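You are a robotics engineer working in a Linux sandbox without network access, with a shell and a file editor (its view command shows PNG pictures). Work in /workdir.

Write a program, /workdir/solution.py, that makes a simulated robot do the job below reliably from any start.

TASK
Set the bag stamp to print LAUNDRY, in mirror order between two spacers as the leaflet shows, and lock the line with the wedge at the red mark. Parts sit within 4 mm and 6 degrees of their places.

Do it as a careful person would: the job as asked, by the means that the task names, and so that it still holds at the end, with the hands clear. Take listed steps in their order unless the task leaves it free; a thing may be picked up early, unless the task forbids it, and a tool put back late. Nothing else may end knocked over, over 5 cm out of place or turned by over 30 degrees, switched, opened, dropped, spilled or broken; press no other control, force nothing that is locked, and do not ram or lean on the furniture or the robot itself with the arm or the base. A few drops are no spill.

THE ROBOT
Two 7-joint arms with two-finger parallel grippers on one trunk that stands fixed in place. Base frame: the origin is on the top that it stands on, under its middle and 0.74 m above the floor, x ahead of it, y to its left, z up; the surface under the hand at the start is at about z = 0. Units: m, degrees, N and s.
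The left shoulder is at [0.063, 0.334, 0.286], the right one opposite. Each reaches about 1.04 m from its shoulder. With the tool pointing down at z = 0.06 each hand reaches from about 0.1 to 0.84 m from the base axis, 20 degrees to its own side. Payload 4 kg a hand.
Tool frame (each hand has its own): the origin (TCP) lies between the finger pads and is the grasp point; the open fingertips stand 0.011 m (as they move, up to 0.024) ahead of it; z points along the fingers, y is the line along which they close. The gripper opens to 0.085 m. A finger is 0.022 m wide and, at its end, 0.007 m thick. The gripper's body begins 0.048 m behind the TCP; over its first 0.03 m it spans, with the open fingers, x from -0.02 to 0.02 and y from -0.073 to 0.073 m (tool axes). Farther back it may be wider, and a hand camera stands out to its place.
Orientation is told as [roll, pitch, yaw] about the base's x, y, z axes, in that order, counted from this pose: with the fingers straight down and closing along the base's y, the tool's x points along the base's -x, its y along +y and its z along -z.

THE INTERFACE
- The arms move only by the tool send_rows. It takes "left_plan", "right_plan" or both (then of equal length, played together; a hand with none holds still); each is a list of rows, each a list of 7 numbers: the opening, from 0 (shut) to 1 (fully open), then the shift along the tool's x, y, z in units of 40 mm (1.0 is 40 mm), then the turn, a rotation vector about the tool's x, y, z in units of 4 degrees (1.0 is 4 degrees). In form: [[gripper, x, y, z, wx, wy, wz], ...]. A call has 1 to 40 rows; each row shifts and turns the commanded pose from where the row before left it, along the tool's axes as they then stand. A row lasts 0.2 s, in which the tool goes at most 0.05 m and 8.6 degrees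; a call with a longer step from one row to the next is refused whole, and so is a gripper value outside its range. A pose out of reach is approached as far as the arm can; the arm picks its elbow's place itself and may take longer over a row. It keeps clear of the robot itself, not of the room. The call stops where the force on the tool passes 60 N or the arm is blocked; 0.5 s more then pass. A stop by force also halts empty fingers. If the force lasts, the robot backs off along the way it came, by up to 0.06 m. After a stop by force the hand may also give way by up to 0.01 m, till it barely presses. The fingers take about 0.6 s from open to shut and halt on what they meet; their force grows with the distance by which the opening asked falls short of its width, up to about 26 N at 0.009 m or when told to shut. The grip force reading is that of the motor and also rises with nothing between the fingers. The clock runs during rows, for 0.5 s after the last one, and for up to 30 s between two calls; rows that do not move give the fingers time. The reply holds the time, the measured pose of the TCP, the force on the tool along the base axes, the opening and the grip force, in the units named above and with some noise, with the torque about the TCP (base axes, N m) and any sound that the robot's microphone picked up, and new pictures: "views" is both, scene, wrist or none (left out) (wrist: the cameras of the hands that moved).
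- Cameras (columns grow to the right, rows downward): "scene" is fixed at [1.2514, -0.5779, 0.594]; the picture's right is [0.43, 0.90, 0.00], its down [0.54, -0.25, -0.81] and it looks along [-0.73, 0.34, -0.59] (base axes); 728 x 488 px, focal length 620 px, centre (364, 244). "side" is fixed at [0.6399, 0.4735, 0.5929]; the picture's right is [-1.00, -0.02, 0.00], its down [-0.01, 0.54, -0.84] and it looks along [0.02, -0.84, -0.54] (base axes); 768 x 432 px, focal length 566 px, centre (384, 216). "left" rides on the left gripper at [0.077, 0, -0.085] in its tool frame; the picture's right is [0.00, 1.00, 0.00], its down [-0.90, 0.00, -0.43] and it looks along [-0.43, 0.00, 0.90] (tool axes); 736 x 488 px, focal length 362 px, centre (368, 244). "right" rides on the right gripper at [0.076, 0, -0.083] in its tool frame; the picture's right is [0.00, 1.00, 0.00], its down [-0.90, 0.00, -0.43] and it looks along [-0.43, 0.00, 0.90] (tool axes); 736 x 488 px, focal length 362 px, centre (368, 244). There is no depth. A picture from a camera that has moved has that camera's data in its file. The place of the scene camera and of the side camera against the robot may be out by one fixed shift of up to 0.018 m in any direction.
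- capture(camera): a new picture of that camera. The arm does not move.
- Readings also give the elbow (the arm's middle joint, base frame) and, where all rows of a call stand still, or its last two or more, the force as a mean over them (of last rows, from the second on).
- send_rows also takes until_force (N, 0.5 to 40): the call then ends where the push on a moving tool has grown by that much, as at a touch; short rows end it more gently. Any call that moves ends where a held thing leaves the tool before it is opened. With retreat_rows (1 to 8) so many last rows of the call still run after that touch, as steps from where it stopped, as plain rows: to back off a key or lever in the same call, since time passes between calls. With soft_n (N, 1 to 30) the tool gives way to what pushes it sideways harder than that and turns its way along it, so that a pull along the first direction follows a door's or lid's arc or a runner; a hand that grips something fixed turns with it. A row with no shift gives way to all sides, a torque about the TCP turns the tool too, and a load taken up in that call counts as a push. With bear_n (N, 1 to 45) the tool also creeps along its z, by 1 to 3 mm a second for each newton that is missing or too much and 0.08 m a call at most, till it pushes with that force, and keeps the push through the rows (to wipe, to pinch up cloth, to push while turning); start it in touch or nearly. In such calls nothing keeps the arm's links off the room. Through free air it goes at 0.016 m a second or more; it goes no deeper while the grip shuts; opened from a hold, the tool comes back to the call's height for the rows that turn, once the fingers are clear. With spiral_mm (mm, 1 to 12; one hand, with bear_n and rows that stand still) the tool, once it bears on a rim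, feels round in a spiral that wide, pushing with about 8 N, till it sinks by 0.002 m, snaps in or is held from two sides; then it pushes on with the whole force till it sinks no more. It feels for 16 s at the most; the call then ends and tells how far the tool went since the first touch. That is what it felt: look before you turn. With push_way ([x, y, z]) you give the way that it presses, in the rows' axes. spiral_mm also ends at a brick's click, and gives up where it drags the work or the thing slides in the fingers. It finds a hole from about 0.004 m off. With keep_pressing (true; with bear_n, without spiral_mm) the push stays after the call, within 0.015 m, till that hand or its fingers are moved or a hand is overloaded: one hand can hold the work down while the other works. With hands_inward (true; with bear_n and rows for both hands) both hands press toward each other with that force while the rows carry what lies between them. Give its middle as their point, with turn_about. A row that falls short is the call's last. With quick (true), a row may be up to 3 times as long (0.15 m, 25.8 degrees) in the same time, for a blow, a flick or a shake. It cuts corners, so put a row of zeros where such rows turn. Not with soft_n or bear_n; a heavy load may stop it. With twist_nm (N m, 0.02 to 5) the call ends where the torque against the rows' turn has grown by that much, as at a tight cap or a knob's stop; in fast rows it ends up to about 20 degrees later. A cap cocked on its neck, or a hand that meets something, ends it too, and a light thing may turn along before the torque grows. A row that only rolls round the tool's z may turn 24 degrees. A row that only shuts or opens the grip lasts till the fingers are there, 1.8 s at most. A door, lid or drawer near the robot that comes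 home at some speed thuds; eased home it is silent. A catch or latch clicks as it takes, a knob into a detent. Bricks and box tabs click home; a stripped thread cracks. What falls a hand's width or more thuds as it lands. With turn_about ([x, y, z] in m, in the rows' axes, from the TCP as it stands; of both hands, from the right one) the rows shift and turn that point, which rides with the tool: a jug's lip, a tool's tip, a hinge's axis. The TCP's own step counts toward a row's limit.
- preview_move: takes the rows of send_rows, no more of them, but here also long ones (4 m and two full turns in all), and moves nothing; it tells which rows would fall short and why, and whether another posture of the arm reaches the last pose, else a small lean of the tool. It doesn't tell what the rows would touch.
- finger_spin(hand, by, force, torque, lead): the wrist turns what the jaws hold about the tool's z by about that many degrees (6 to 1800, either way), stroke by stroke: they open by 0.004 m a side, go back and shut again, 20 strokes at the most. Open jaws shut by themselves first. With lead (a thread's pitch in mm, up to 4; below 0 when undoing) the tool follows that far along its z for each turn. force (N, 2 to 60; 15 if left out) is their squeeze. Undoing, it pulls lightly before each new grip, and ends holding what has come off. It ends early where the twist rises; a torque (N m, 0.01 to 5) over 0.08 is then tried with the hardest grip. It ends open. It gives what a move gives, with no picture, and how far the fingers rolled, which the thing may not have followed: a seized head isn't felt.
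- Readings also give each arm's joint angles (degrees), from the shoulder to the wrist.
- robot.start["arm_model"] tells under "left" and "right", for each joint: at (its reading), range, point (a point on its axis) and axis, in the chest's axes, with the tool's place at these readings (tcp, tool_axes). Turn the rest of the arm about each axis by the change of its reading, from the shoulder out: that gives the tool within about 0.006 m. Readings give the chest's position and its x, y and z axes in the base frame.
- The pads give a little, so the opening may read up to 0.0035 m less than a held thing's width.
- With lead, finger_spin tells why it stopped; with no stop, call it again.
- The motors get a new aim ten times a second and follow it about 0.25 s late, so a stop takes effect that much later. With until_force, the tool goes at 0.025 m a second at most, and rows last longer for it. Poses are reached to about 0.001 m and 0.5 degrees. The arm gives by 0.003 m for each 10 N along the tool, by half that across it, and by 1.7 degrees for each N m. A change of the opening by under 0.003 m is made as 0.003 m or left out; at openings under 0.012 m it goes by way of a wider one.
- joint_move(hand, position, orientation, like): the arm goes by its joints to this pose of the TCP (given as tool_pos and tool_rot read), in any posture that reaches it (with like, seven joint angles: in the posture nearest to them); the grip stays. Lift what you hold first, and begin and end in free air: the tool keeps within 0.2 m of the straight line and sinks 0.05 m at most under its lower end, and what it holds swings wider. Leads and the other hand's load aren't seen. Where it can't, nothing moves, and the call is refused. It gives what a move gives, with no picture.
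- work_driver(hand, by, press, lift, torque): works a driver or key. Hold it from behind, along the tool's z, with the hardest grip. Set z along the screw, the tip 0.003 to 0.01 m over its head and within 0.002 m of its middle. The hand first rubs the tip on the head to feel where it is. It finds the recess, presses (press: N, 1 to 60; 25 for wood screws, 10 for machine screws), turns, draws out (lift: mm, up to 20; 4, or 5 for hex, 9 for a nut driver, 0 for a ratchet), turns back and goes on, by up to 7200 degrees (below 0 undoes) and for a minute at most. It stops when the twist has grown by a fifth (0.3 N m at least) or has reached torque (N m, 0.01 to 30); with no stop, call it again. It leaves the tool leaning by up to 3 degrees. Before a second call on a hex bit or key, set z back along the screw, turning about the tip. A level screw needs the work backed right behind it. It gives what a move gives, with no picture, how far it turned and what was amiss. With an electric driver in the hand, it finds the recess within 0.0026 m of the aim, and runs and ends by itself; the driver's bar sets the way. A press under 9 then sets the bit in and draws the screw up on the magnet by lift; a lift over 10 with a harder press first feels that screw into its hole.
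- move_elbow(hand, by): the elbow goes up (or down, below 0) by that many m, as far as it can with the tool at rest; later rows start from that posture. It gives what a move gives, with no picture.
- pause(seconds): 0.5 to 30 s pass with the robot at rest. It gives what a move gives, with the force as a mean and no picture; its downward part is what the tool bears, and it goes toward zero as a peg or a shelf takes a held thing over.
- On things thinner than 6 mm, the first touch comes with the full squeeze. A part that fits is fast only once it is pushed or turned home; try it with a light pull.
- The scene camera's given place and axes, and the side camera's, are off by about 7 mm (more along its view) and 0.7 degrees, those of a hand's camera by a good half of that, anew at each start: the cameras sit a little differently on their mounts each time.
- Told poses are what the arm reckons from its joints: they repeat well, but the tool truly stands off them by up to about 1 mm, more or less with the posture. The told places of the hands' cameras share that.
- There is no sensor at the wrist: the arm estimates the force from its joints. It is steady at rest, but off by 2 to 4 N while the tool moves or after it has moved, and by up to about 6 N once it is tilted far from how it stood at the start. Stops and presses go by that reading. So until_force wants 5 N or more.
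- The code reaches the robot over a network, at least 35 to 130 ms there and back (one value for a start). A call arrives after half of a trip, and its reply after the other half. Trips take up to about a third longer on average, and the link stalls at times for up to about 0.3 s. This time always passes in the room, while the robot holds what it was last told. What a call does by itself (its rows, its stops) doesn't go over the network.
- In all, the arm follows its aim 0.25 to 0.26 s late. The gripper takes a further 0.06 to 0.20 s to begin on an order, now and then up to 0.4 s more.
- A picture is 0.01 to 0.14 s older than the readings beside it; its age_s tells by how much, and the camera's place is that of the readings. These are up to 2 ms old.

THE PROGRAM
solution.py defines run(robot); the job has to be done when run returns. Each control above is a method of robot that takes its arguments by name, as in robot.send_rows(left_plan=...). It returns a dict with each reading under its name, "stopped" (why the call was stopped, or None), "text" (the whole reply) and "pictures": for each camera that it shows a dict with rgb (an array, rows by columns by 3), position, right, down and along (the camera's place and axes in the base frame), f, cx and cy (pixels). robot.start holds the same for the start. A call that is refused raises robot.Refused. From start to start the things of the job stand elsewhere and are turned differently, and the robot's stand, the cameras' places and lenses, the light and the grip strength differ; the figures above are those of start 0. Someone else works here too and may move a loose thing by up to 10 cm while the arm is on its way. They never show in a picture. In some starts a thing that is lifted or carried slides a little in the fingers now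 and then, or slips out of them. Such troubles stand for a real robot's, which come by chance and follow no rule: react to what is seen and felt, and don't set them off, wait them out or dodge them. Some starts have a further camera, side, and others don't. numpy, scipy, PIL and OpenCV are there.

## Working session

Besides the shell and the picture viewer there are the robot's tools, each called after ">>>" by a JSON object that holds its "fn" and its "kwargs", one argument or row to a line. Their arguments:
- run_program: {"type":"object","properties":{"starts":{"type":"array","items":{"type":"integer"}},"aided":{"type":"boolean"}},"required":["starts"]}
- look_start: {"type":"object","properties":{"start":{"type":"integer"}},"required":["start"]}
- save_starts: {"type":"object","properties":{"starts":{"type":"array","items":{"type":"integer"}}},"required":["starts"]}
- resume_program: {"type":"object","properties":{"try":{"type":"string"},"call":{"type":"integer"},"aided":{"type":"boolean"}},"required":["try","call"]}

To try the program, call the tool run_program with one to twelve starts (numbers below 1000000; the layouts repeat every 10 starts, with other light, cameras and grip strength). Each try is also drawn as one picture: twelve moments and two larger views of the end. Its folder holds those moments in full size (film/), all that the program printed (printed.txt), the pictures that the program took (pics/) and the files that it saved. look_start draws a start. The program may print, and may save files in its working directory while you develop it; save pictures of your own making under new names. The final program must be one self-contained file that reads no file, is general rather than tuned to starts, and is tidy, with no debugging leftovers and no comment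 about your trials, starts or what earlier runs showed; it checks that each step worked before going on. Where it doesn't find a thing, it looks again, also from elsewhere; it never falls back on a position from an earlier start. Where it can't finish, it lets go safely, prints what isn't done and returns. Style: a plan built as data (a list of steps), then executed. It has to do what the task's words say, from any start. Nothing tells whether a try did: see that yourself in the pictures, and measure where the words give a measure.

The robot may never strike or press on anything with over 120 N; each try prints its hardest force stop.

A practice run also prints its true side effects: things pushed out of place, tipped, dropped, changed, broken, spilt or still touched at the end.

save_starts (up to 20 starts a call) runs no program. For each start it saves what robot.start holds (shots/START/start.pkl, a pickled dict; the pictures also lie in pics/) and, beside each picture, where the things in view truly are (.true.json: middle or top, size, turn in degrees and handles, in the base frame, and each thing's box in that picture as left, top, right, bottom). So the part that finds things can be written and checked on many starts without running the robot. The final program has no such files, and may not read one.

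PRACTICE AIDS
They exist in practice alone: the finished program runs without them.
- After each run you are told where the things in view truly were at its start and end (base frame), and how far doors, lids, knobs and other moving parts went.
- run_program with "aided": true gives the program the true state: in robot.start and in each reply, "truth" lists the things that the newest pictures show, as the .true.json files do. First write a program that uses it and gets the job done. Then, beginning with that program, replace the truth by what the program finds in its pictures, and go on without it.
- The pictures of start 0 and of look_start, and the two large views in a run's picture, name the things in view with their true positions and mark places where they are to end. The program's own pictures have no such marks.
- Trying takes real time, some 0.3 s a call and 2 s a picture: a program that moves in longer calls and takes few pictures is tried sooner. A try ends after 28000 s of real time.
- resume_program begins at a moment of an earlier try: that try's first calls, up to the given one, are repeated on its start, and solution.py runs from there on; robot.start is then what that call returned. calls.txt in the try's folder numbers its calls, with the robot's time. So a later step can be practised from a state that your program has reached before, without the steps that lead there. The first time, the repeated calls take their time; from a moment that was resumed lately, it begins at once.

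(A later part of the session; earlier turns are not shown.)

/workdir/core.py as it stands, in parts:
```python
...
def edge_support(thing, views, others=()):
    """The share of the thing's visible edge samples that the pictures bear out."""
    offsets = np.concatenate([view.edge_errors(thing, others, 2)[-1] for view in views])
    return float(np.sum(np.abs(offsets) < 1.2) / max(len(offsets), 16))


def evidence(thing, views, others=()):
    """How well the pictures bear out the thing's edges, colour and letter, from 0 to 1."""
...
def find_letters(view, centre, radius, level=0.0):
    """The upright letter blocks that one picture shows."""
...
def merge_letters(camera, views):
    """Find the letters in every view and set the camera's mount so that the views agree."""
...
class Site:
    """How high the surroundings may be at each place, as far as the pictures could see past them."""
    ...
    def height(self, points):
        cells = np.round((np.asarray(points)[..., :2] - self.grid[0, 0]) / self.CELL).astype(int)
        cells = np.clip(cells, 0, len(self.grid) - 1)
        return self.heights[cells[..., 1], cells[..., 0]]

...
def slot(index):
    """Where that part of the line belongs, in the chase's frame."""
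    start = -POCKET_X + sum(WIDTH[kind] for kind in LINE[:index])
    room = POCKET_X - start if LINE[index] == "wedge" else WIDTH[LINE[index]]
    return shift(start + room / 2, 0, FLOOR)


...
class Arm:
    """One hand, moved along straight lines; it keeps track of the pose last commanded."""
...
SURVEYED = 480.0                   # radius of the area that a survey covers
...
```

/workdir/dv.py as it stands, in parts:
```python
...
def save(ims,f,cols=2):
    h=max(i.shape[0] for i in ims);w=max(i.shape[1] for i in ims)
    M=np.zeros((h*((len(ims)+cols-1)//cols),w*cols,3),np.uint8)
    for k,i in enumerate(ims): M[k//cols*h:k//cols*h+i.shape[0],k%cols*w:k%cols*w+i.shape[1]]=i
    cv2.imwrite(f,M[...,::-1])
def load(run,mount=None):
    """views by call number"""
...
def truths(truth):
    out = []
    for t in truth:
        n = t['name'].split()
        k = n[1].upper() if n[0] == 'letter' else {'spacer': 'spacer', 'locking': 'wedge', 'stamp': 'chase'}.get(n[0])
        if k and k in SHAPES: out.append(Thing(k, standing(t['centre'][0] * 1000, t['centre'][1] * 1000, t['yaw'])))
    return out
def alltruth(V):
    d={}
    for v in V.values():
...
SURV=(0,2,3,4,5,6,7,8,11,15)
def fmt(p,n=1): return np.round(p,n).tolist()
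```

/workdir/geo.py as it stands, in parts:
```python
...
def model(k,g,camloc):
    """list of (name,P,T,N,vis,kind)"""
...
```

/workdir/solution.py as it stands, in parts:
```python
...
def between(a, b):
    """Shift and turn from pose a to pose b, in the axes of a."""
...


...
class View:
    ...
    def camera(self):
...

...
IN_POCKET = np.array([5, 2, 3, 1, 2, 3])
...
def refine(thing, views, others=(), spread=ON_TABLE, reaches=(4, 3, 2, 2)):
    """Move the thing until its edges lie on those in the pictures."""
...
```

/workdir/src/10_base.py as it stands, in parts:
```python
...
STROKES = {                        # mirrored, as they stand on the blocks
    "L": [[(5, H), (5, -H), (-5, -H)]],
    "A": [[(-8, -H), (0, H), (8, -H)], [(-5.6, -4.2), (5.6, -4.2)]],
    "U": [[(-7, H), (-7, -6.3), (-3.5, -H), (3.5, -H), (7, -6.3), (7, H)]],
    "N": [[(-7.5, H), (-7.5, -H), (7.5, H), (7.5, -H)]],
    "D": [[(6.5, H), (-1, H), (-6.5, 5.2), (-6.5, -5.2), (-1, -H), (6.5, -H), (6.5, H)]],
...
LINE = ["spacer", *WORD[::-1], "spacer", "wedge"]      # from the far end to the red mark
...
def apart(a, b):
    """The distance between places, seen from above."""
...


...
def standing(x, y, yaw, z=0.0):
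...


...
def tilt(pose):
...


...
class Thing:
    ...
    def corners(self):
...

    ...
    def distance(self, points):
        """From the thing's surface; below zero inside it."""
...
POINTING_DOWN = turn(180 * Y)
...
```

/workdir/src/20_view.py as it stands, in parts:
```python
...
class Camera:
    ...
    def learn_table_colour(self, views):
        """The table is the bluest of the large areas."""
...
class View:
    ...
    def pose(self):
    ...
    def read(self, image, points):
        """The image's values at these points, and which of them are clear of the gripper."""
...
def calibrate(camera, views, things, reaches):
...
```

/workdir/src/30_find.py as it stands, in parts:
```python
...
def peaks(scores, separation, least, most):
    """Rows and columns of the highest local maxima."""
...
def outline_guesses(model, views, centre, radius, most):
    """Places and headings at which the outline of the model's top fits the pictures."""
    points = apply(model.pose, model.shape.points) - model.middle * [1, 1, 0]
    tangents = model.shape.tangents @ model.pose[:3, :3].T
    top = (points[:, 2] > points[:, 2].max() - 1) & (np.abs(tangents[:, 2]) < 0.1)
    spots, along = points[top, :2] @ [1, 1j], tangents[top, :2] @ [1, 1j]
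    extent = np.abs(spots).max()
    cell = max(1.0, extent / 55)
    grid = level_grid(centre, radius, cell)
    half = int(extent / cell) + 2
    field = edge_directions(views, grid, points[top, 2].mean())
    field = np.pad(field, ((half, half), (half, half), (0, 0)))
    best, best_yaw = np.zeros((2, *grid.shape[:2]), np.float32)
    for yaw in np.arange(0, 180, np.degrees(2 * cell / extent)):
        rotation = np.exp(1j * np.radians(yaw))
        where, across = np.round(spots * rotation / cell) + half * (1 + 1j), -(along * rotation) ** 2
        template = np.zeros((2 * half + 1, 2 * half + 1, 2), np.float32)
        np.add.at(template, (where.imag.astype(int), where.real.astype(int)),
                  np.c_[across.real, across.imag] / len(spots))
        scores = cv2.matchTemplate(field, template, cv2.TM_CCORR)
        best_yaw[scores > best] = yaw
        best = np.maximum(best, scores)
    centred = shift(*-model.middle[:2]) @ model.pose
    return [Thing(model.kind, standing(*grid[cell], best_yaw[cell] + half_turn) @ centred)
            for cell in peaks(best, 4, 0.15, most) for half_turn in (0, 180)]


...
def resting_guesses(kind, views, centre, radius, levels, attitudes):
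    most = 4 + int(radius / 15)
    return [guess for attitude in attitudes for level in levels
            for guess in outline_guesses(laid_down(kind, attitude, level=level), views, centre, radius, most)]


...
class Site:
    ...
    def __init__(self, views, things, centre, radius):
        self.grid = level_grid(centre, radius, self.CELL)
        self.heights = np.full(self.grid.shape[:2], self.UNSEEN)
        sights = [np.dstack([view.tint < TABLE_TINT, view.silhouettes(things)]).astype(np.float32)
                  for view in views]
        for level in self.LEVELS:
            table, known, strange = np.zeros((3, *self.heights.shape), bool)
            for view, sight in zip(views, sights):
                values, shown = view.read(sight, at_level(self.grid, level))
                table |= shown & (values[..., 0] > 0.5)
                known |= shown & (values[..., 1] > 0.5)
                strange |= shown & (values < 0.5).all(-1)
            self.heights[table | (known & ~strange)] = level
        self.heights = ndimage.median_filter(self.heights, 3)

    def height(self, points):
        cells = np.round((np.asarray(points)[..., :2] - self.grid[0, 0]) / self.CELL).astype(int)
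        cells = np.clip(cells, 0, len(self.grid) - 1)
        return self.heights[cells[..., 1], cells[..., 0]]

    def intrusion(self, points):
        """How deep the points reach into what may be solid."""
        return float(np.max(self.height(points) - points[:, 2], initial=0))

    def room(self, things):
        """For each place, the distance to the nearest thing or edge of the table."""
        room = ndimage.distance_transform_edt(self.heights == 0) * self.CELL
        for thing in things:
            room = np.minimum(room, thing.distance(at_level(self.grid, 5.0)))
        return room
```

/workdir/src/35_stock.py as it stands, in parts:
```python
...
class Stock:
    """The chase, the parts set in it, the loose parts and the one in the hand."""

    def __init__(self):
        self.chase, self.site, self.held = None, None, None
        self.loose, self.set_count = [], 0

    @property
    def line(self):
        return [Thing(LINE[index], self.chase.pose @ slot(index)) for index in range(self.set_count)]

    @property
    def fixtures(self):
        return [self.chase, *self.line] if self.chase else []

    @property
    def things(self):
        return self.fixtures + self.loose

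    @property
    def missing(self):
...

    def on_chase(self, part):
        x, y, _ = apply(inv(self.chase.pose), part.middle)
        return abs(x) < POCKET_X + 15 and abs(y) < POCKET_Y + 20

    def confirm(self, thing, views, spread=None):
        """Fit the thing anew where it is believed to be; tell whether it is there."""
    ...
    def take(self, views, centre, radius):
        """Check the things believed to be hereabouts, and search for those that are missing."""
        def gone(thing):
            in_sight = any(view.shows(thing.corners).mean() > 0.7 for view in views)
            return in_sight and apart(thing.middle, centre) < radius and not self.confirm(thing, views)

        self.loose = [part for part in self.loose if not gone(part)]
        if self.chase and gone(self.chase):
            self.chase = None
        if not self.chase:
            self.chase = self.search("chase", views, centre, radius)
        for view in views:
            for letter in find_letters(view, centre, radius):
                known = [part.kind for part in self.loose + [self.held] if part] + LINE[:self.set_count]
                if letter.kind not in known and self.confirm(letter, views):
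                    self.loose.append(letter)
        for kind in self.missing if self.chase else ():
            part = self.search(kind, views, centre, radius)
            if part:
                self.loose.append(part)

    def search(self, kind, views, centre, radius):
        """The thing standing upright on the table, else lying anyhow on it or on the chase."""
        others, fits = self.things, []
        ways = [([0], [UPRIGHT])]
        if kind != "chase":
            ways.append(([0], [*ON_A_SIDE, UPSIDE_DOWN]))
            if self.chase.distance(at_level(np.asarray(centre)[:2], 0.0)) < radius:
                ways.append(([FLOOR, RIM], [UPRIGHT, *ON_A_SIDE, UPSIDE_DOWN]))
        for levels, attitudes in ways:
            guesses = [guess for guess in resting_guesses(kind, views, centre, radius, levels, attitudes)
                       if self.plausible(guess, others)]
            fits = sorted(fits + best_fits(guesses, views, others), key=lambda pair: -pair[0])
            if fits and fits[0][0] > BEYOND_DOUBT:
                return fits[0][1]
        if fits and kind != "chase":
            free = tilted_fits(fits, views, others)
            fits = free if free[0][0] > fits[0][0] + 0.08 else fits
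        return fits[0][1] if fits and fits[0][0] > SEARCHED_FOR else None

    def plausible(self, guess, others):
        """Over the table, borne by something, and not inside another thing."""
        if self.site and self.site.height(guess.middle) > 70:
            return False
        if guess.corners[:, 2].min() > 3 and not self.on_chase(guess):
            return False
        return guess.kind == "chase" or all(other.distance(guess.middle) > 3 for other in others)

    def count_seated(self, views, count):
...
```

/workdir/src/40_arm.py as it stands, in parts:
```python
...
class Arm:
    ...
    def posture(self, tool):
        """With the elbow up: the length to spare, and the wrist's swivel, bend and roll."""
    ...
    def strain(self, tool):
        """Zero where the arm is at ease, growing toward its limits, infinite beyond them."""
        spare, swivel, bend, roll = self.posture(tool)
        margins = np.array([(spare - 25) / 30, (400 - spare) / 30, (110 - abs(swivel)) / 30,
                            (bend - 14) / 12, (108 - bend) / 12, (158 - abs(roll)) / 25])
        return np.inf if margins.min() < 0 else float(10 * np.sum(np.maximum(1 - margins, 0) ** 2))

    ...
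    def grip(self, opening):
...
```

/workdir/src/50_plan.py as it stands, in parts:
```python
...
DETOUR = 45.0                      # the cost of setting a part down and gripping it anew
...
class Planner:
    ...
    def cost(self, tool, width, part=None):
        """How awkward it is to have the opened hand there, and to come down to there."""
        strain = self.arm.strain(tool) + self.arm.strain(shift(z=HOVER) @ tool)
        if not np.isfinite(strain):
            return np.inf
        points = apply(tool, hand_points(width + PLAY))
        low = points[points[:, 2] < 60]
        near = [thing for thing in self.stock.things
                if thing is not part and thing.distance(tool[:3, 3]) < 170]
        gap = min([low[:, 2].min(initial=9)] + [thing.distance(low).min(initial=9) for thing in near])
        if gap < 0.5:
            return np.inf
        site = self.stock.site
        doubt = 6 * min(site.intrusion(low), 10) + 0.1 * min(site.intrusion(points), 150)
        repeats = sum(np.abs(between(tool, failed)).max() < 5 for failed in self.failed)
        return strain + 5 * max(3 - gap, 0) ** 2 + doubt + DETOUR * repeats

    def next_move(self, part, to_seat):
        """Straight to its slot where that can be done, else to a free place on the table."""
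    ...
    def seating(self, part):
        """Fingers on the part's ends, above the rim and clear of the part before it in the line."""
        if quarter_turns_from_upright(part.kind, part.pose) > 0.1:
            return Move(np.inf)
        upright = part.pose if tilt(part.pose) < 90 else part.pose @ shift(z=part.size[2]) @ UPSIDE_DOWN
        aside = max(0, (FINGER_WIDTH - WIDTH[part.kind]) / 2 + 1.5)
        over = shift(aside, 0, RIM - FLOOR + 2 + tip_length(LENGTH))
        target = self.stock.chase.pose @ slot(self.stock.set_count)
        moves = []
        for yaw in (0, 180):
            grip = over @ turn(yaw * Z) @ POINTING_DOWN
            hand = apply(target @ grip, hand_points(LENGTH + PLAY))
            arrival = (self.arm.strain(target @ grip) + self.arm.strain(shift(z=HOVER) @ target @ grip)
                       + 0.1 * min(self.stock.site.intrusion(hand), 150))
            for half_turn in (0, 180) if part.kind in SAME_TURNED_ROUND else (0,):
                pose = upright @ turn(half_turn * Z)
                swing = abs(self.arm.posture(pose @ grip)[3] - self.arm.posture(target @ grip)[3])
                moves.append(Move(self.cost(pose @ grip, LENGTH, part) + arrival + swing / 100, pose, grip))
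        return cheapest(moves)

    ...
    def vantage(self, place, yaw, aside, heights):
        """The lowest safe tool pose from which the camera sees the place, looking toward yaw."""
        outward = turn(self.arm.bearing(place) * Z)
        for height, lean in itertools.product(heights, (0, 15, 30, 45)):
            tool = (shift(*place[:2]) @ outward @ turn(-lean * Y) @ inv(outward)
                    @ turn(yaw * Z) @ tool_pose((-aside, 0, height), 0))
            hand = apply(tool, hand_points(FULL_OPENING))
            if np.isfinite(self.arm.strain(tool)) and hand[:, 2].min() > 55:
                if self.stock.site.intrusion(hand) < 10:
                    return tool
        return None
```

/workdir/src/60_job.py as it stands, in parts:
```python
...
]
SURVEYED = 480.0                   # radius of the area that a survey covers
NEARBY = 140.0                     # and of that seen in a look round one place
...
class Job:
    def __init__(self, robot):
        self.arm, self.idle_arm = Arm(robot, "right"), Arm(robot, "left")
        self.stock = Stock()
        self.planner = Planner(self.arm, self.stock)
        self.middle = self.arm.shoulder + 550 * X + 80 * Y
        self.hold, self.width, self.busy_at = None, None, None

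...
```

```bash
            raise Trouble(f"the fingers met something beside the {part.kind}")
        arm.grip(move.width - 10)
        if abs(arm.opening - move.width) > 3.5:
            self.planner.failed.append(tool)
            raise Trouble(f"the fingers missed the {part.kind}")
        stock.loose.remove(part)
        stock.held, self.width = part, move.width
        self.hold = shift(z=(inv(arm.pose) @ tool)[2, 3]) @ inv(move.grip)

    def carry(self, pose):
        """Lift the held part and bring it over this pose."""
        arm = self.arm
        try:
            arm.travel(shift(z=HOVER) @ arm.aim, pace=12)
            self.check_grip()
            arm.travel(shift(z=HOVER - FLOOR * (pose[2, 3] > 5)) @ pose @ inv(self.hold), pace=20)
        finally:
            self.busy_at = arm.position

    def release(self):
        self.arm.grip(self.width + PLAY)
        self.stock.held = None
        self.arm.rise(HOVER)

    def set_down(self, goal):
        arm, stock, part = self.arm, self.stock, self.stock.held
        self.carry(goal)
        self.check_hold(arm.look())
        tool = goal @ inv(self.hold)
        arm.feel(shift(z=4) @ tool, pace=4)
        arm.feel(shift(z=-3) @ tool, pace=1)
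        self.release()
        part.pose = goal
        stock.loose.append(part)
        if not stock.confirm(part, [arm.look()]):
            raise Trouble(f"the {part.kind} does not lie as it was set down")

    def seat(self):
        """Lower the held part into the pocket with a gap, and slide it up against the line."""
        arm, stock = self.arm, self.stock
        index = stock.set_count
        gap = 0.0 if LINE[index] == "wedge" else 3.5

        def tool(along, above):
            return stock.chase.pose @ slot(index) @ shift(along, 0, above) @ inv(self.hold)

        self.carry(stock.chase.pose @ slot(index) @ shift(gap))
        for _ in range(3):
            view = arm.look()
            self.check_hold(view)
            if not stock.confirm(stock.chase, [view], ACROSS_ONLY):
                raise Trouble("the chase is not where it was")
            over_rim = tool(gap, RIM - FLOOR + 3)
            if np.abs(between(arm.pose, over_rim)).max() < 1.0:
                break
            if arm.feel(over_rim, pace=4) > 3:
                raise Trouble(f"the {LINE[index]} met something above the chase")
        if arm.feel(tool(gap, 1), pace=2) > 4:
            raise Trouble(f"the {LINE[index]} does not go into the pocket")
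        if gap:
            arm.feel(tool(-0.3, 1), pace=1)
        arm.feel(shift(z=-3) @ arm.aim, pace=1)
        self.release()
        self.check_line([self.overlook_chase()], index + 1)

    def put_away(self):
        """Let go safely: set what is in the fingers on the table, then lift the hand."""
        arm, stock, part = self.arm, self.stock, self.stock.held
        if part and abs(arm.opening - self.width) < 3.5:
            part.pose, stock.held = arm.pose @ self.hold, None
            attitude = min((UPRIGHT, *ON_A_SIDE, UPSIDE_DOWN),
                           key=lambda turned: tilt(part.pose @ inv(turned)))
            laid = Move(0, part.pose, inv(self.hold), self.width, laid_down(part.kind, attitude).pose)
            goal = self.planner.staging(part, laid, self.planner.free_spots(part)).goal
            stock.held = part
            if goal is not None:
                self.carry(goal)
            arm.feel(shift(z=-HOVER - 10) @ arm.aim, pace=2)
            self.busy_at = arm.position
            self.release()
        else:
            stock.held = None
            arm.grip(max(arm.asked, arm.opening + PLAY / 2))
            arm.rise(max(0, 85 - arm.position[2]))

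    def recover(self):
        """After a trouble, empty the hand and see how things stand, there and in the chase."""
        stock, trouble_at = self.stock, self.busy_at
        self.put_away()
        places = [self.busy_at] + [trouble_at] * int(apart(trouble_at, self.busy_at) > 50)
        for place in places:
            self.look_round(place)
        self.require("chase")
        if stock.missing or stock.chase.distance(at_level(trouble_at[:2], 0.0)) < 60:
            self.busy_at = stock.chase.middle
            self.check_line([self.overlook_chase()], stock.set_count)

    # -------- finishing

    def lock(self):
        """Press the wedge home with the shut fingertips, and see that all sits as it should."""
        arm, stock = self.arm, self.stock
        for _ in range(3):
            self.set_parts(len(LINE))
            self.busy_at = stock.chase.middle
            try:
                self.press_wedge()
                self.check_line([self.overlook_chase(), self.overlook_chase(180)], len(LINE))
                return
            except Trouble as trouble:
                print(f"{trouble}; looking again")
                self.recover()
        raise GiveUp("the wedge could not be pressed home")

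    def press_wedge(self):
        arm = self.arm
        top = self.stock.chase.pose @ slot(len(LINE) - 1) @ shift(z=HEIGHT["wedge"] + tip_length(0))
        tool = min((top @ turn(yaw * Z) @ POINTING_DOWN for yaw in (0, 180)),
                   key=lambda pose: arm.strain(pose) + abs(wrap(heading(pose) - heading(arm.aim))) / 20)
        arm.asked = 0.0
        arm.travel(shift(z=25) @ tool)
        arm.feel(shift(z=-2) @ tool, pace=2)
        arm.feel(shift(z=-15) @ tool, pace=1, force=WEDGE_PUSH)
        standing_out = arm.position[2] - tool[2, 3]
        arm.rise(HOVER)
        if abs(standing_out) > 2.5:
            raise Trouble("the wedge is not at the height of a seated one")

    def withdraw(self):
        self.put_away()
        self.arm.asked = FULL_OPENING
        self.arm.rise(max(0, 180 - self.arm.position[2]), pace=40)


PLAN = [
    ("make room", Job.make_room, ()),
    ("find the kit", Job.find_the_kit, ()),
    *[(f"set the {kind}", Job.set_parts, (count,)) for count, kind in enumerate(LINE, 1)],
    ("lock the line", Job.lock, ()),
]


def run(robot):
    job = Job(robot)
    for number, (_, step, arguments) in enumerate(PLAN):
        try:
            step(job, *arguments)
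        except (Trouble, GiveUp, robot.Refused) as reason:
            print(f"Stopped: {reason}. Not done: {', '.join(name for name, _, _ in PLAN[number:])}.")
            break
    else:
        print(f"The stamp is set to print {WORD} and locked.")
    job.withdraw()
E
cat > t_a.py <<'E'
from dv import *
import time
class R: pass
ims=[]
for s in SURV:
    V,st,l=load('006_start%d'%s)
    r=R(); r.start=st; arm=Arm(r,'right')
    th=truths(alltruth(V)); vs=list(V.values())[:6]; cam=vs[0].camera; cam.learn_table_colour(vs)
    t0=time.time(); stock=Stock(); mid=arm.shoulder+550*X+80*Y
    stock.loose=merge_letters(cam,vs); calibrate(cam,vs,stock.loose,(3,2,2)); t1=time.time()
    stock.site=Site(vs,stock.things,mid,SURVEYED); t2=time.time(); stock.take(vs,mid,SURVEYED); t3=time.time()
    stock.site=Site(vs,stock.things,mid,SURVEYED)
    print(s,stock.missing,fmt([t1-t0,t2-t1,t3-t2]),max(min(apart(t.middle,u.middle) for u in th if u.kind==t.kind) for t in stock.things).round(1),fmt([arm.upper_arm,arm.forearm,arm.hand]))
    P=Planner(arm,stock); out=[]; t0=time.time()
    for i,k in enumerate(LINE):
        stock.set_count=i
        mv,p=min([(P.next_move(p,True),p) for p in stock.loose if p.kind==k],key=lambda o:o[0].cost)
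        out.append('%s:%.0f'%(k[:2],mv.cost)+('' if mv.goal is None else '(lean %.0f w%.0f->%s)'%(tilt(mv.pose@mv.grip@POINTING_DOWN),mv.width,fmt(mv.goal[:2,3],0))))
        stock.loose.remove(p)
    print('   ',' '.join(out),round(time.time()-t0,1))
    ims.append(cv2.applyColorMap((np.sqrt(stock.site.heights/275)*255).astype(np.uint8)[::-1],cv2.COLORMAP_JET))
save(ims,'v/a.png',4)
E
python t_a.py
```

```text
0 [] [5.0, 2.0, 23.6] 1.8 [420.8, 314.5, 309.5]
    sp:0 Y:52(lean 10 w30->[570.0, -510.0]) R:56(lean 20 w20->[570.0, -290.0]) D:52(lean 10 w21->[570.0, -290.0]) N:60(lean 30 w30->[570.0, -510.0]) U:1 A:1 L:56(lean 20 w18->[570.0, -290.0]) sp:5 we:51(lean 0 w10->[570.0, -290.0]) 9.7
2 ['chase', 'spacer', 'spacer', 'wedge'] [5.7, 3.0, 10.7] 2.0 [421.0, 314.4, 309.7]Traceback (most recent call last):
  File "/workdir/t_a.py", line 17, in <module>
    mv,p=min([(P.next_move(p,True),p) for p in stock.loose if p.kind==k],key=lambda o:o[0].cost)
         ~~~^^^^^^^^^^^^^^^^^^^^^^^^^^^^^^^^^^^^^^^^^^^^^^^^^^^^^^^^^^^^^^^^^^^^^^^^^^^^^^^^^^^^
ValueError: min() iterable argument is empty
```

View /workdir/v/a.png

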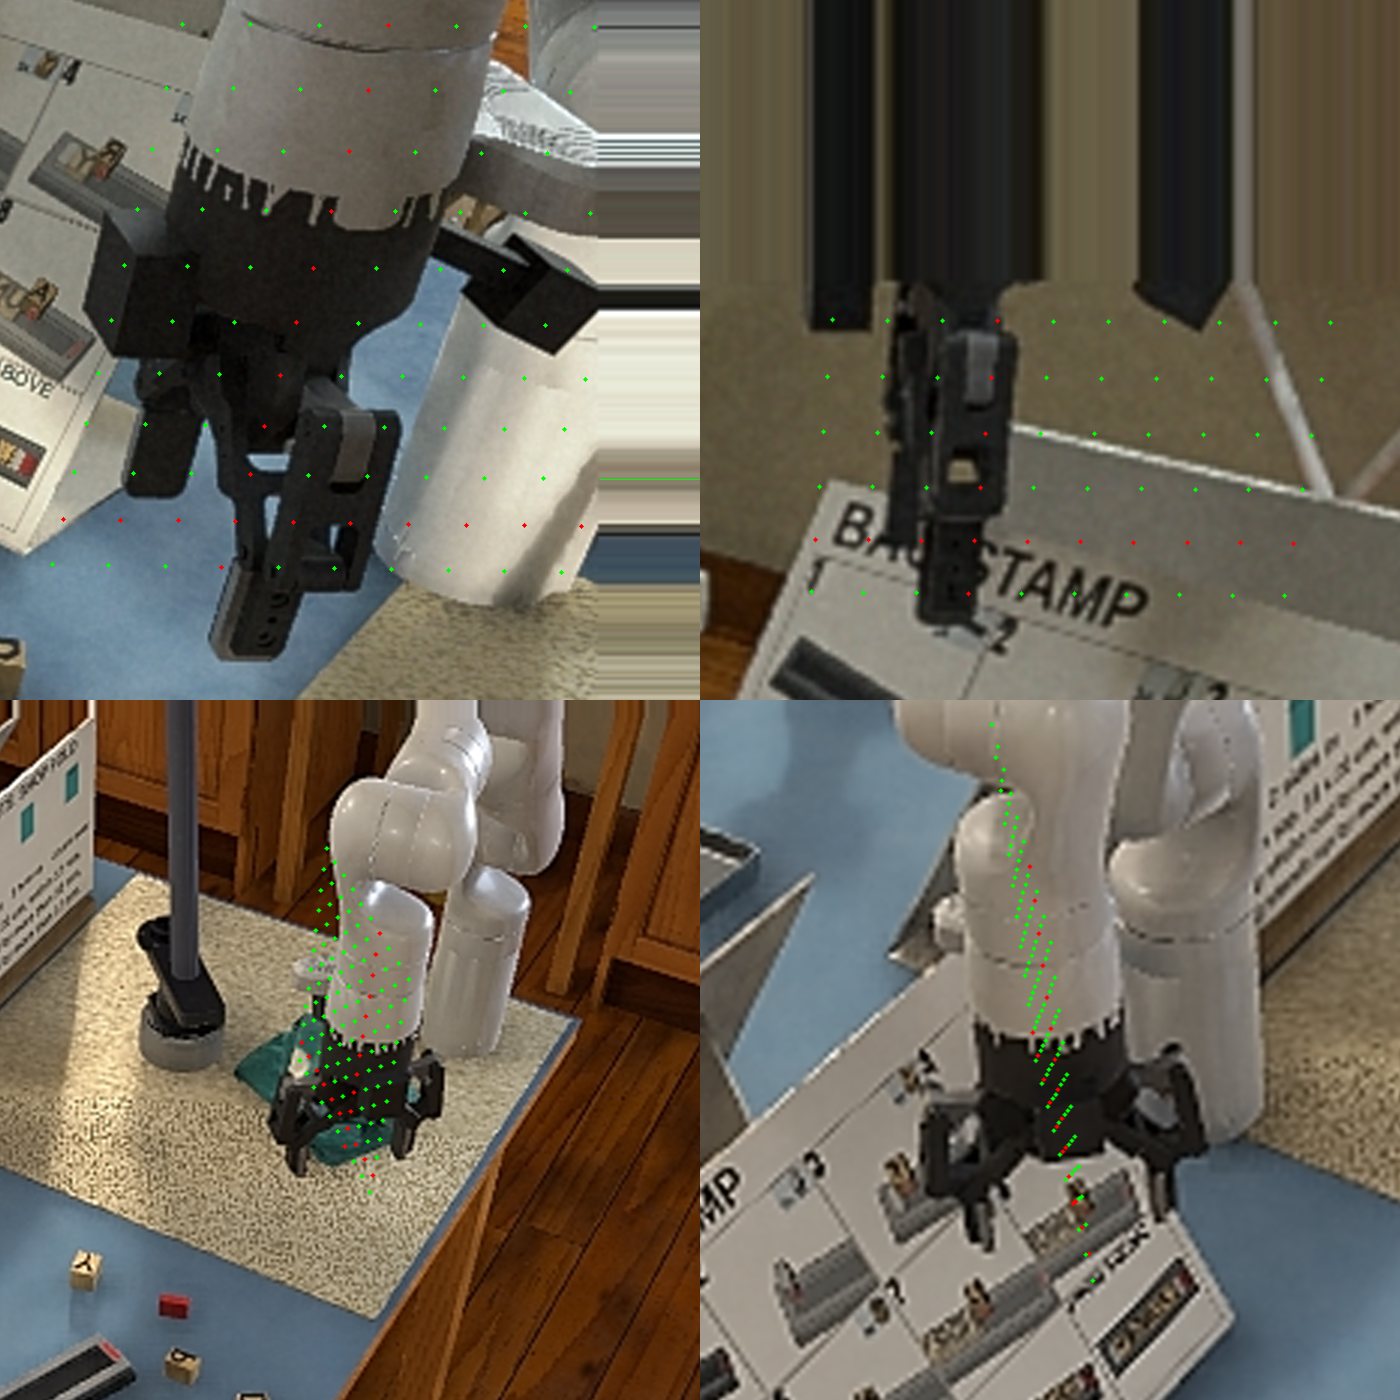

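```bash
cd /workdir; python - <<'E'
p='/workdir/src/35_stock.py'; s=open(p).read()
s=s.replace('''        if self.site and self.site.height(guess.middle) > 70:
            return False
        if guess.corners[:, 2].min() > 3 and not self.on_chase(guess):
            return False
        return guess.kind == "chase" or all(other.distance(guess.middle) > 3 for other in others)
''','''        return (self.site.height(guess.middle) <= 80
                and (guess.corners[:, 2].min() < 3 or self.on_chase(guess))
                and all(other.distance(guess.middle) > 3 for other in others))
''')
s=s.replace("if self.plausible(guess, others)]",'if kind == "chase" or self.plausible(guess, others)]')
s=s.replace('''        for view in views:
            for letter in find_letters(view, centre, radius):
                known = [part.kind for part in self.loose + [self.held] if part] + LINE[:self.set_count]
                if letter.kind not in known and self.confirm(letter, views):
                    self.loose.append(letter)
''','''        for view in views:
            for letter in find_letters(view, centre, radius) if self.unseen_letters else ():
                if letter.kind in self.unseen_letters and self.confirm(letter, views):
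                    self.loose.append(letter)
''')
s=s.replace('''    def on_chase(self, part):''','''    @property
    def unseen_letters(self):
        known = [part.kind for part in self.loose + [self.held] if part] + LINE[:self.set_count]
        return set(STROKES) - set(known)

    def on_chase(self, part):''')
open(p,'w').write(s)
E
cat > t_s.py <<'E'
from dv import *
import time
class R: pass
out={};ims=[]
for s in SURV:
    V,st,l=load('006_start%d'%s)
    r=R(); r.start=st; arm=Arm(r,'right')
    th=truths(alltruth(V)); vs=list(V.values())[:6]; cam=vs[0].camera; cam.learn_table_colour(vs)
    t0=time.time(); stock=Stock(); mid=arm.shoulder+550*X+80*Y
    stock.loose=merge_letters(cam,vs); calibrate(cam,vs,stock.loose,(3,2,2)); t1=time.time()
    stock.site=Site(vs,stock.things,mid,SURVEYED); t2=time.time(); stock.take(vs,mid,SURVEYED); t3=time.time()
    hs=[stock.site.height(t.middle) for t in stock.loose if t.kind in('spacer','wedge')]
    stock.site=Site(vs,stock.things,mid,SURVEYED); arm.robot=None
    print(s,stock.missing,fmt([t1-t0,t2-t1,t3-t2]),max(min(apart(t.middle,u.middle) for u in th if u.kind==t.kind) for t in stock.things).round(1),fmt(hs))
    out[s]=(arm,stock)
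    ims.append(cv2.applyColorMap((np.sqrt(stock.site.heights/275)*255).astype(np.uint8)[::-1],cv2.COLORMAP_JET)[...,::-1])
save(ims,'v/a.png',4); pickle.dump(out,open('stocks.pkl','wb'))
E
python t_s.py
```

```text
0 [] [5.2, 2.1, 22.4] 1.8 [0.0, 0.0, 40.0]
2 [] [5.3, 2.0, 23.6] 2.0 [0.0, 0.0, 40.0]
3 [] [5.1, 2.1, 23.6] 0.8 [0.0, 0.0, 40.0]
4 [] [4.4, 2.1, 24.0] 1.5 [0.0, 0.0, 40.0]
5 [] [4.7, 2.1, 24.2] 2.3 [0.0, 50.0, 40.0]
6 [] [4.5, 2.0, 23.6] 2.5 [0.0, 0.0, 40.0]
7 [] [5.5, 2.2, 22.2] 1.0 [0.0, 0.0, 40.0]
8 [] [4.4, 2.0, 22.6] 1.2 [0.0, 0.0, 40.0]
11 [] [4.7, 2.5, 24.5] 1.8 [0.0, 0.0, 40.0]
15 [] [4.2, 3.1, 27.6] 0.5 [0.0, 50.0, 40.0]
```

View /workdir/v/a.png

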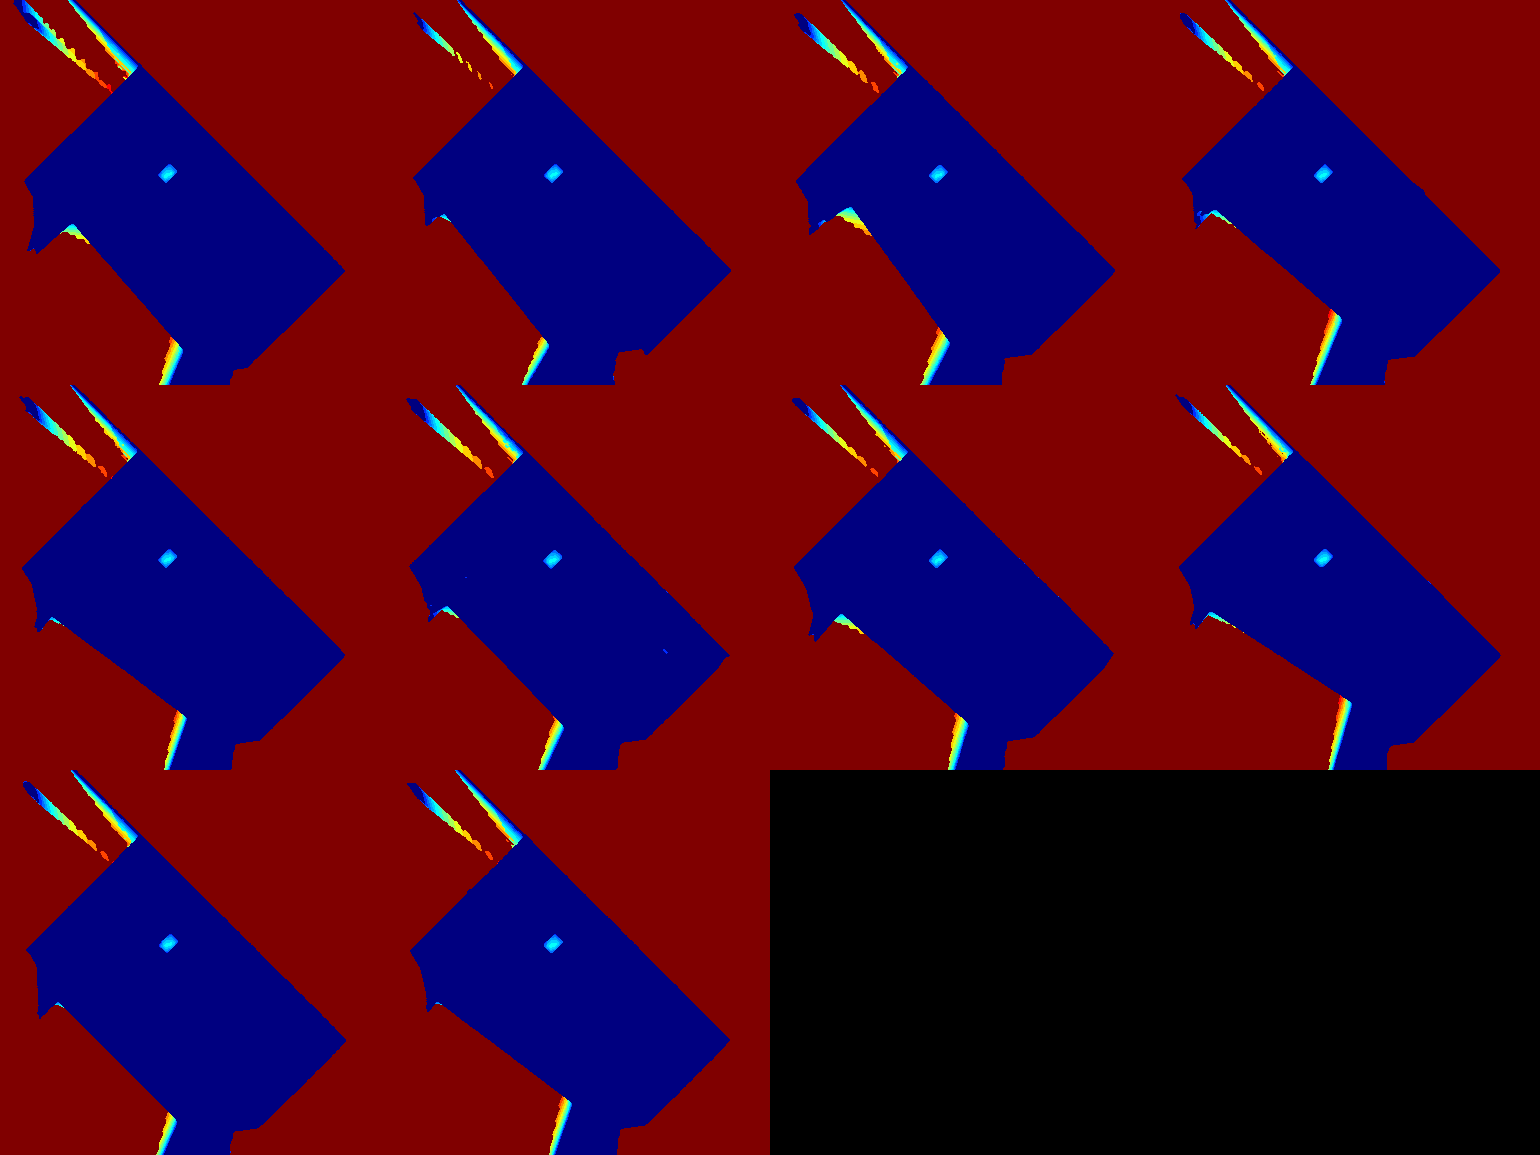

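```bash
cd /workdir; python - <<'E'
p='/workdir/src/30_find.py'; s=open(p).read()
a=s.index('        self.heights = ndimage.median_filter'); b=s.index('    def room(')
s=s[:a]+'''        self.heights = ndimage.median_filter(self.heights, 3)
        self.small = np.where(self.heights < 70, self.heights, 0)
        self.likely = np.minimum(self.heights, 25 + 2.2 * self.CELL * ndimage.distance_transform_edt(self.heights))

    def cells(self, points):
        cells = np.round((np.asarray(points)[..., :2] - self.grid[0, 0]) / self.CELL).astype(int)
        cells = np.clip(cells, 0, len(self.grid) - 1)
        return cells[..., 1], cells[..., 0]

    def on_table(self, point):
        return self.heights[self.cells(point)] <= 80

    def intrusion(self, points, heights):
        """How deep the points reach below those heights."""
        return float(np.max(heights[self.cells(points)] - points[:, 2], initial=0))

    def risk(self, points):
        """A cost for reaching into small things that were seen, and a lesser one for unseen space."""
        return (10 * min(self.intrusion(points, self.small), 10)
                + 0.2 * min(self.intrusion(points, self.likely), 150))

'''+s[b:]
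s=s.replace("cell = max(1.0, extent / 55)","cell = max(1.25, extent / 55)")
s=s.replace('''    return [Thing(model.kind, standing(*grid[cell], best_yaw[cell] + half_turn) @ centred)
            for cell in peaks(best, 4, 0.15, most) for half_turn in (0, 180)]''','''    half_turns = (0,) if model.kind == "spacer" else (0, 180)
    return [Thing(model.kind, standing(*grid[peak], best_yaw[peak] + half_turn) @ centred)
            for peak in peaks(best, 3, 0.15, most) for half_turn in half_turns]''')
s=s.replace("most = 4 + int(radius / 15)","most = 4 + int(radius / 20)")
open(p,'w').write(s)
p='/workdir/src/35_stock.py'; s=open(p).read()
s=s.replace("self.site.height(guess.middle) <= 80","self.site.on_table(guess.middle)")
open(p,'w').write(s)
p='/workdir/src/50_plan.py'; s=open(p).read()
s=s.replace('''        site = self.stock.site
        doubt = 6 * min(site.intrusion(low), 10) + 0.1 * min(site.intrusion(points), 150)
''','')
s=s.replace("+ doubt + DETOUR","+ self.stock.site.risk(points) + DETOUR")
s=s.replace("+ 0.1 * min(self.stock.site.intrusion(hand), 150))","+ self.stock.site.risk(hand))")
s=s.replace("if self.stock.site.intrusion(hand) < 10:","if self.stock.site.risk(hand) < 1:")
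open(p,'w').write(s)
p='/workdir/src/60_job.py'; s=open(p).read()
s=s.replace("SURVEYED = 480.0 ","SURVEYED = 430.0 ").replace("550 * X + 80 * Y","550 * X + 50 * Y")
open(p,'w').write(s)
E
sed -i 's/80\*Y/50*Y/; s/stock.site.height(t.middle)/stock.site.heights[stock.site.cells(t.middle)]/' t_s.py; python t_s.py | cut -c1-60
cat > t_a.py <<'E'
from dv import *
import time
for s,(arm,stock) in pickle.load(open('stocks.pkl','rb')).items():
    P=Planner(arm,stock); out=[]; t0=time.time()
    for i,k in enumerate(LINE):
        stock.set_count=i
        mv,p=min([(P.next_move(p,True),p) for p in stock.loose if p.kind==k],key=lambda o:o[0].cost)
        out.append('%s:%.0f'%(k[:2],mv.cost)+('' if mv.goal is None else '(r%.0f d%.0f l%.0f w%.0f)'%(apart(p.middle,arm.shoulder),P.seating(p).cost,tilt(mv.pose@mv.grip@POINTING_DOWN),mv.width)))
        stock.loose.remove(p)
    print(s,' '.join(out),round(time.time()-t0,1))
E
python t_a.py
```

```text
0 [] [4.4, 1.7, 13.3] 1.8 [0.0, 0.0, 40.0]
2 [] [4.4, 1.4, 14.4] 2.0 [0.0, 0.0, 40.0]
3 [] [4.1, 1.8, 15.4] 0.8 [0.0, 0.0, 40.0]
4 [] [3.3, 1.3, 14.9] 1.4 [0.0, 0.0, 40.0]
5 [] [3.8, 1.4, 11.0] 2.3 [0.0, 50.0, 40.0]
6 [] [4.2, 1.4, 11.8] 2.5 [0.0, 0.0, 40.0]
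7 [] [4.6, 1.4, 12.0] 1.0 [0.0, 0.0, 40.0]
8 [] [4.3, 1.4, 13.1] 1.2 [0.0, 0.0, 40.0]
11 [] [4.0, 1.6, 12.6] 1.8 [0.0, 0.0, 40.0]
15 [] [3.3, 1.5, 11.8] 0.5 [0.0, 50.0, 40.0]
0 sp:0 Y:52(r714 dinf l10 w30) R:1 D:52(r320 dinf l10 w21) N:60(r790 dinf l30 w30) U:1 A:1 L:56(r745 dinf l20 w18) sp:0 we:51(r629 dinf l0 w10) 7.4
2 sp:0 Y:1 R:56(r762 dinf l20 w30) D:24 N:56(r740 dinf l20 w30) U:1 A:1 L:1 sp:6 we:0 1.7
3 sp:0 Y:0 R:56(r739 dinf l20 w20) D:4 N:1 U:6 A:2 L:5 sp:4 we:12 1.1
4 sp:2 Y:1 R:53(r718 dinf l10 w30) D:1 N:1 U:3 A:1 L:52(r711 dinf l10 w18) sp:3 we:1 1.6
5 sp:12 Y:3 R:67(r847 dinf l40 w20) D:1 N:1 U:4 A:1 L:52(r713 dinf l10 w18) sp:58(r735 dinf l10 w30) we:57(r278 dinf l20 w10) 3.7
6 sp:1 Y:56(r759 dinf l20 w25) R:1 D:1 N:0 U:0 A:13 L:2 sp:57(r298 dinf l20 w14) we:1 3.2
7 sp:1 Y:0 R:2 D:9 N:0 U:6 A:0 L:4 sp:56(r278 dinf l20 w14) we:1 1.5
8 sp:1 Y:1 R:9 D:1 N:0 U:10 A:12 L:61(r825 dinf l30 w30) sp:1 we:8 0.5
11 sp:1 Y:52(r310 dinf l10 w30) R:56(r770 dinf l20 w30) D:0 N:52(r704 dinf l10 w30) U:1 A:1 L:1 sp:1 we:0 2.4
15 sp:11 Y:4 R:67(r848 dinf l40 w20) D:1 N:1 U:3 A:1 L:52(r713 dinf l10 w18) sp:57(r736 dinf l10 w30) we:57(r279 dinf l20 w10) 3.0
```

```bash
cd /workdir; sed -i 's|(400 - spare) / 30|(470 - spare) / 20|; s|(bend - 14) / 12|(bend - 6) / 14|' src/40_arm.py
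cat > hooks.py <<'E'


# ======== dev hooks
import pickle as _pickle, traceback as _tb, copy as _copy, time as _time
_LOG = open('dbg.txt', 'w'); _N = [0]; _SNAP = []
def _f(p, n=1): return np.round(p, n).tolist()
def _d(*a): print('[%d]' % _N[0], *a, file=_LOG, flush=True)
class _Rec:
    def __init__(s, robot):
        s._r = robot; s.start = robot.start; s.Refused = robot.Refused; s.log = []; s.last = robot.start
    def __getattr__(s, name):
        f = getattr(s._r, name)
        def call(**kw):
            r = f(**kw); _N[0] += 1
            q = {k: v for k, v in r.items() if k != 'pictures'}
            q['pictures'] = {c: {k: v for k, v in p.items() if k != 'rgb'} | {'png': cv2.imencode('.png', p['rgb'])[1]} for c, p in r.get('pictures', {}).items()}
            s.log.append((name, kw, q))
            if 't' in r: s.last = r
            if r.get('stopped'): _d('STOPPED', r['stopped'][:150])
            for line in r['text'].split('\n'):
                if line and not line.startswith(('t:', 'left', 'right', 'chest', 'taken', 'stopped')): _d('TEXT', line[:200])
            return r
        return call
def _wrap(cls, name, after):
    f = getattr(cls, name)
    def g(self, *a, **k):
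        before = after(self, a, k, None, None)
        r = f(self, *a, **k); after(self, a, k, r, before if before is not None else 0); return r
    setattr(cls, name, g)
def _confirm(s, a, k, r, b):
    if b is None: return a[0].pose
    o = [t for t in s.things + [s.held] if t and t is not a[0]]
    if len(a[1]) < 2 or not r: _d('confirm', a[0].kind, r, _f(between(b, a[0].pose)), round(evidence(a[0], a[1], o), 2))
def _hold(s, a, k, r, b):
    if b is None: return s.hold
    _d('hold', _f(between(b, s.hold)), round(edge_support(s.stock.held, a, s.stock.things), 2))
def _feel(s, a, k, r, b):
    if b is not None: _d('feel', _f(between(a[0], s.pose)), _f(s.robot.last['right_contact_force']))
def _pick(s, a, k, r, b):
    if b is None:
        _d('PICK', a[0].kind, _f(a[0].middle, 0), 'tilt %.0f cost %.0f lean %.0f w %.0f' % (tilt(a[0].pose), a[1].cost, tilt(a[1].pose @ a[1].grip @ POINTING_DOWN), a[1].width), None if a[1].goal is None else (_f(a[1].goal[:3, 3], 0), round(tilt(a[1].goal))), _f(s.arm.posture(a[1].pose @ a[1].grip), 0))
    else: _d('  joints', _f(s.arm.robot.last['right_joint angles'], 0), 'w', round(s.arm.opening, 1))
def _count(s, a, k, r, b):
    if b is None: return
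    line = [Thing(LINE[i], s.chase.pose @ slot(i)) for i in range(a[1])]; out = []
    for i, m in enumerate(line):
        if i < a[1] - 1 and len(a[0]) < 2 and i != r: continue
        o = [s.chase, *line[:i], *line[i + 1:]]; p = refine(Thing(m.kind, m.pose), a[0], o, IN_POCKET, m.pose)
        out.append((m.kind, _f(between(m.pose, p.pose)), round(evidence(p, a[0], o), 2)))
    _d('SEATED', r, 'of', a[1], out)
def _take(s, a, k, r, b):
    if b is None:
        _SNAP.append((_N[0], len(a[0]), a[1], a[2], [(t.kind, t.pose) for t in s.loose], s.chase and s.chase.pose, s.set_count, a[0][0].camera.error, a[0][0].camera.table_warmth)); return {id(t) for t in s.loose}
    _d('TAKE', len(a[0]), 'missing', s.missing, 'new', [(t.kind, _f(t.middle), round(tilt(t.pose)), round(evidence(t, a[0], s.things), 2)) for t in s.loose if id(t) not in b], 'cam', _f(a[0][0].camera.error, 2))
_wrap(Stock, 'confirm', _confirm); _wrap(Job, 'check_hold', _hold); _wrap(Arm, 'feel', _feel); _wrap(Job, 'pick', _pick)
_wrap(Stock, 'count_seated', _count); _wrap(Stock, 'take', _take)
_print = print
def print(*a, **k):
    if 'file' in k: return _print(*a, **k)
    _print('[%d]' % _N[0], *a); _d('PRINT', *a)
_run = run
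def run(robot):
    rec = _Rec(robot)
    try:
        _run(rec)
    except Exception:
        print(_tb.format_exc())
    finally:
        _pickle.dump((robot.start, rec.log), open('rec.pkl', 'wb')); _pickle.dump(_SNAP, open('snap.pkl', 'wb'))
E
cat > mk.sh <<'E'
#!/bin/sh
cd /workdir; cat src/*.py "$@" > solution.py; python -c "import ast;ast.parse(open('solution.py').read())" && wc -l solution.py
E
chmod +x mk.sh; ./mk.sh hooks.py; python t_a.py | head -12
```

```text
1605 solution.py
0 sp:0 Y:52(r714 dinf l10 w30) R:1 D:1 N:60(r790 dinf l30 w30) U:1 A:1 L:56(r745 dinf l20 w18) sp:0 we:51(r629 dinf l0 w10) 5.9
2 sp:0 Y:1 R:56(r762 dinf l20 w30) D:11 N:55(r740 dinf l20 w30) U:1 A:1 L:1 sp:6 we:0 1.1
3 sp:0 Y:0 R:56(r739 dinf l20 w20) D:4 N:1 U:6 A:2 L:5 sp:0 we:0 0.9
4 sp:0 Y:1 R:53(r718 dinf l10 w30) D:1 N:1 U:1 A:1 L:52(r711 dinf l10 w18) sp:3 we:1 1.4
5 sp:12 Y:3 R:67(r847 dinf l40 w20) D:1 N:1 U:4 A:1 L:52(r713 dinf l10 w18) sp:58(r735 dinf l10 w30) we:5 2.5
6 sp:1 Y:56(r759 dinf l20 w25) R:1 D:1 N:0 U:0 A:13 L:2 sp:1 we:1 1.2
7 sp:1 Y:0 R:2 D:9 N:0 U:6 A:0 L:4 sp:3 we:1 0.1
8 sp:1 Y:1 R:9 D:1 N:0 U:10 A:1 L:60(r825 dinf l30 w30) sp:1 we:8 0.6
11 sp:1 Y:1 R:56(r770 dinf l20 w30) D:0 N:52(r704 dinf l10 w30) U:1 A:1 L:1 sp:1 we:0 2.4
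15 sp:11 Y:4 R:67(r848 dinf l40 w20) D:1 N:1 U:3 A:1 L:52(r713 dinf l10 w18) sp:57(r736 dinf l10 w30) we:4 4.2
```

>>> {"fn": "run_program", "kwargs": {
  "starts": [100]
}}

```text
start 100: the program ran to its end; ended at 745 s after 520 calls; force stops 0; side effects: none; picture: runs/007_start100/film.png
truly, at the start (base frame, m): stamp chase middle [0.551, -0.391, 0.011], turned -22.0 degrees; spacer block middle [0.477, -0.029, 0.011], turned 73.0 degrees; letter y block middle [0.771, -0.417, 0.014], turned -40.0 degrees; letter r block middle [0.71, -0.228, 0.014], turned -7.0 degrees; letter d block middle [0.359, -0.216, 0.014], turned -103.0 degrees; letter n block middle [0.844, -0.448, 0.014], turned 130.0 degrees; letter u block middle [0.451, -0.25, 0.014], turned 107.0 degrees; letter a block middle [0.423, -0.297, 0.014], turned 45.0 degrees; letter l block middle [0.807, -0.341, 0.014], turned -131.0 degrees; spacer block middle [0.462, -0.086, 0.011], turned 20.0 degrees; locking wedge middle [0.69, -0.343, 0.012], turned -141.0 degrees; leaflet middle [0.378, -0.549, 0.133], turned 131.0 degrees; letter p block middle [0.496, -0.149, 0.014], turned 135.0 degrees; teal t-shirt middle [0.126, 0.14, 0.025], its own corners (two of the hem, then the upper outer ends) [[0.145, 0.192, 0.006], [0.127, 0.133, 0.005], [0.059, 0.161, 0.004], [0.238, 0.09, 0.005]], the middle of its top edge [0.119, 0.083, 0.005], 22% lying open; leaflet middle [0.219, -0.743, 0.133], turned -45.0 degrees; letter t block middle [0.657, -0.31, 0.014], turned -45.0 degrees
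truly, at the end (base frame, m): stamp chase middle [0.551, -0.391, 0.011], turned -22.0 degrees; spacer block middle [0.623, -0.421, 0.021], turned -22.0 degrees; letter y block middle [0.485, -0.365, 0.024], turned -22.0 degrees; letter r block middle [0.506, -0.374, 0.024], turned -22.0 degrees; letter d block middle [0.525, -0.381, 0.024], turned -22.0 degrees; letter n block middle [0.546, -0.39, 0.024], turned 158.0 degrees; letter u block middle [0.566, -0.398, 0.024], turned -22.0 degrees; letter a block middle [0.588, -0.407, 0.024], turned -22.0 degrees; letter l block middle [0.608, -0.415, 0.024], turned -22.0 degrees; spacer block middle [0.467, -0.358, 0.021], turned -22.0 degrees; locking wedge middle [0.572, -0.292, 0.012], turned -131.0 degrees; letter t block middle [0.657, -0.31, 0.014], turned -45.0 degrees; letter v block middle [0.734, -0.281, 0.014], turned 135.0 degrees; letter p block middle [0.496, -0.149, 0.014], turned 135.0 degrees; leaflet middle [0.378, -0.549, 0.133], turned 131.0 degrees; teal t-shirt middle [0.126, 0.14, 0.025], its own corners (two of the hem, then the upper outer ends) [[0.145, 0.192, 0.006], [0.127, 0.133, 0.005], [0.059, 0.161, 0.004], [0.238, 0.09, 0.005]], the middle of its top edge [0.119, 0.083, 0.005], 22% lying open
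[61] the Y is not where it was; looking again
[192] the chase is not where it was; looking again
[347] the wedge is not where it was; looking again
[364] the wedge is not where it was; looking again
[381] the wedge is not where it was; looking again
[398] the wedge is not where it was; looking again
[415] the wedge is not where it was; looking again
[432] the wedge is not where it was; looking again
[449] the wedge is not where it was; looking again
[466] the wedge is not where it was; looking again
[483] the wedge is not where it was; looking again
[500] the wedge is not where it was; looking again
[517] the wedge is not where it was; looking again
[517] Stopped: the wedge could not be set. Not done: set the wedge, lock the line.
```

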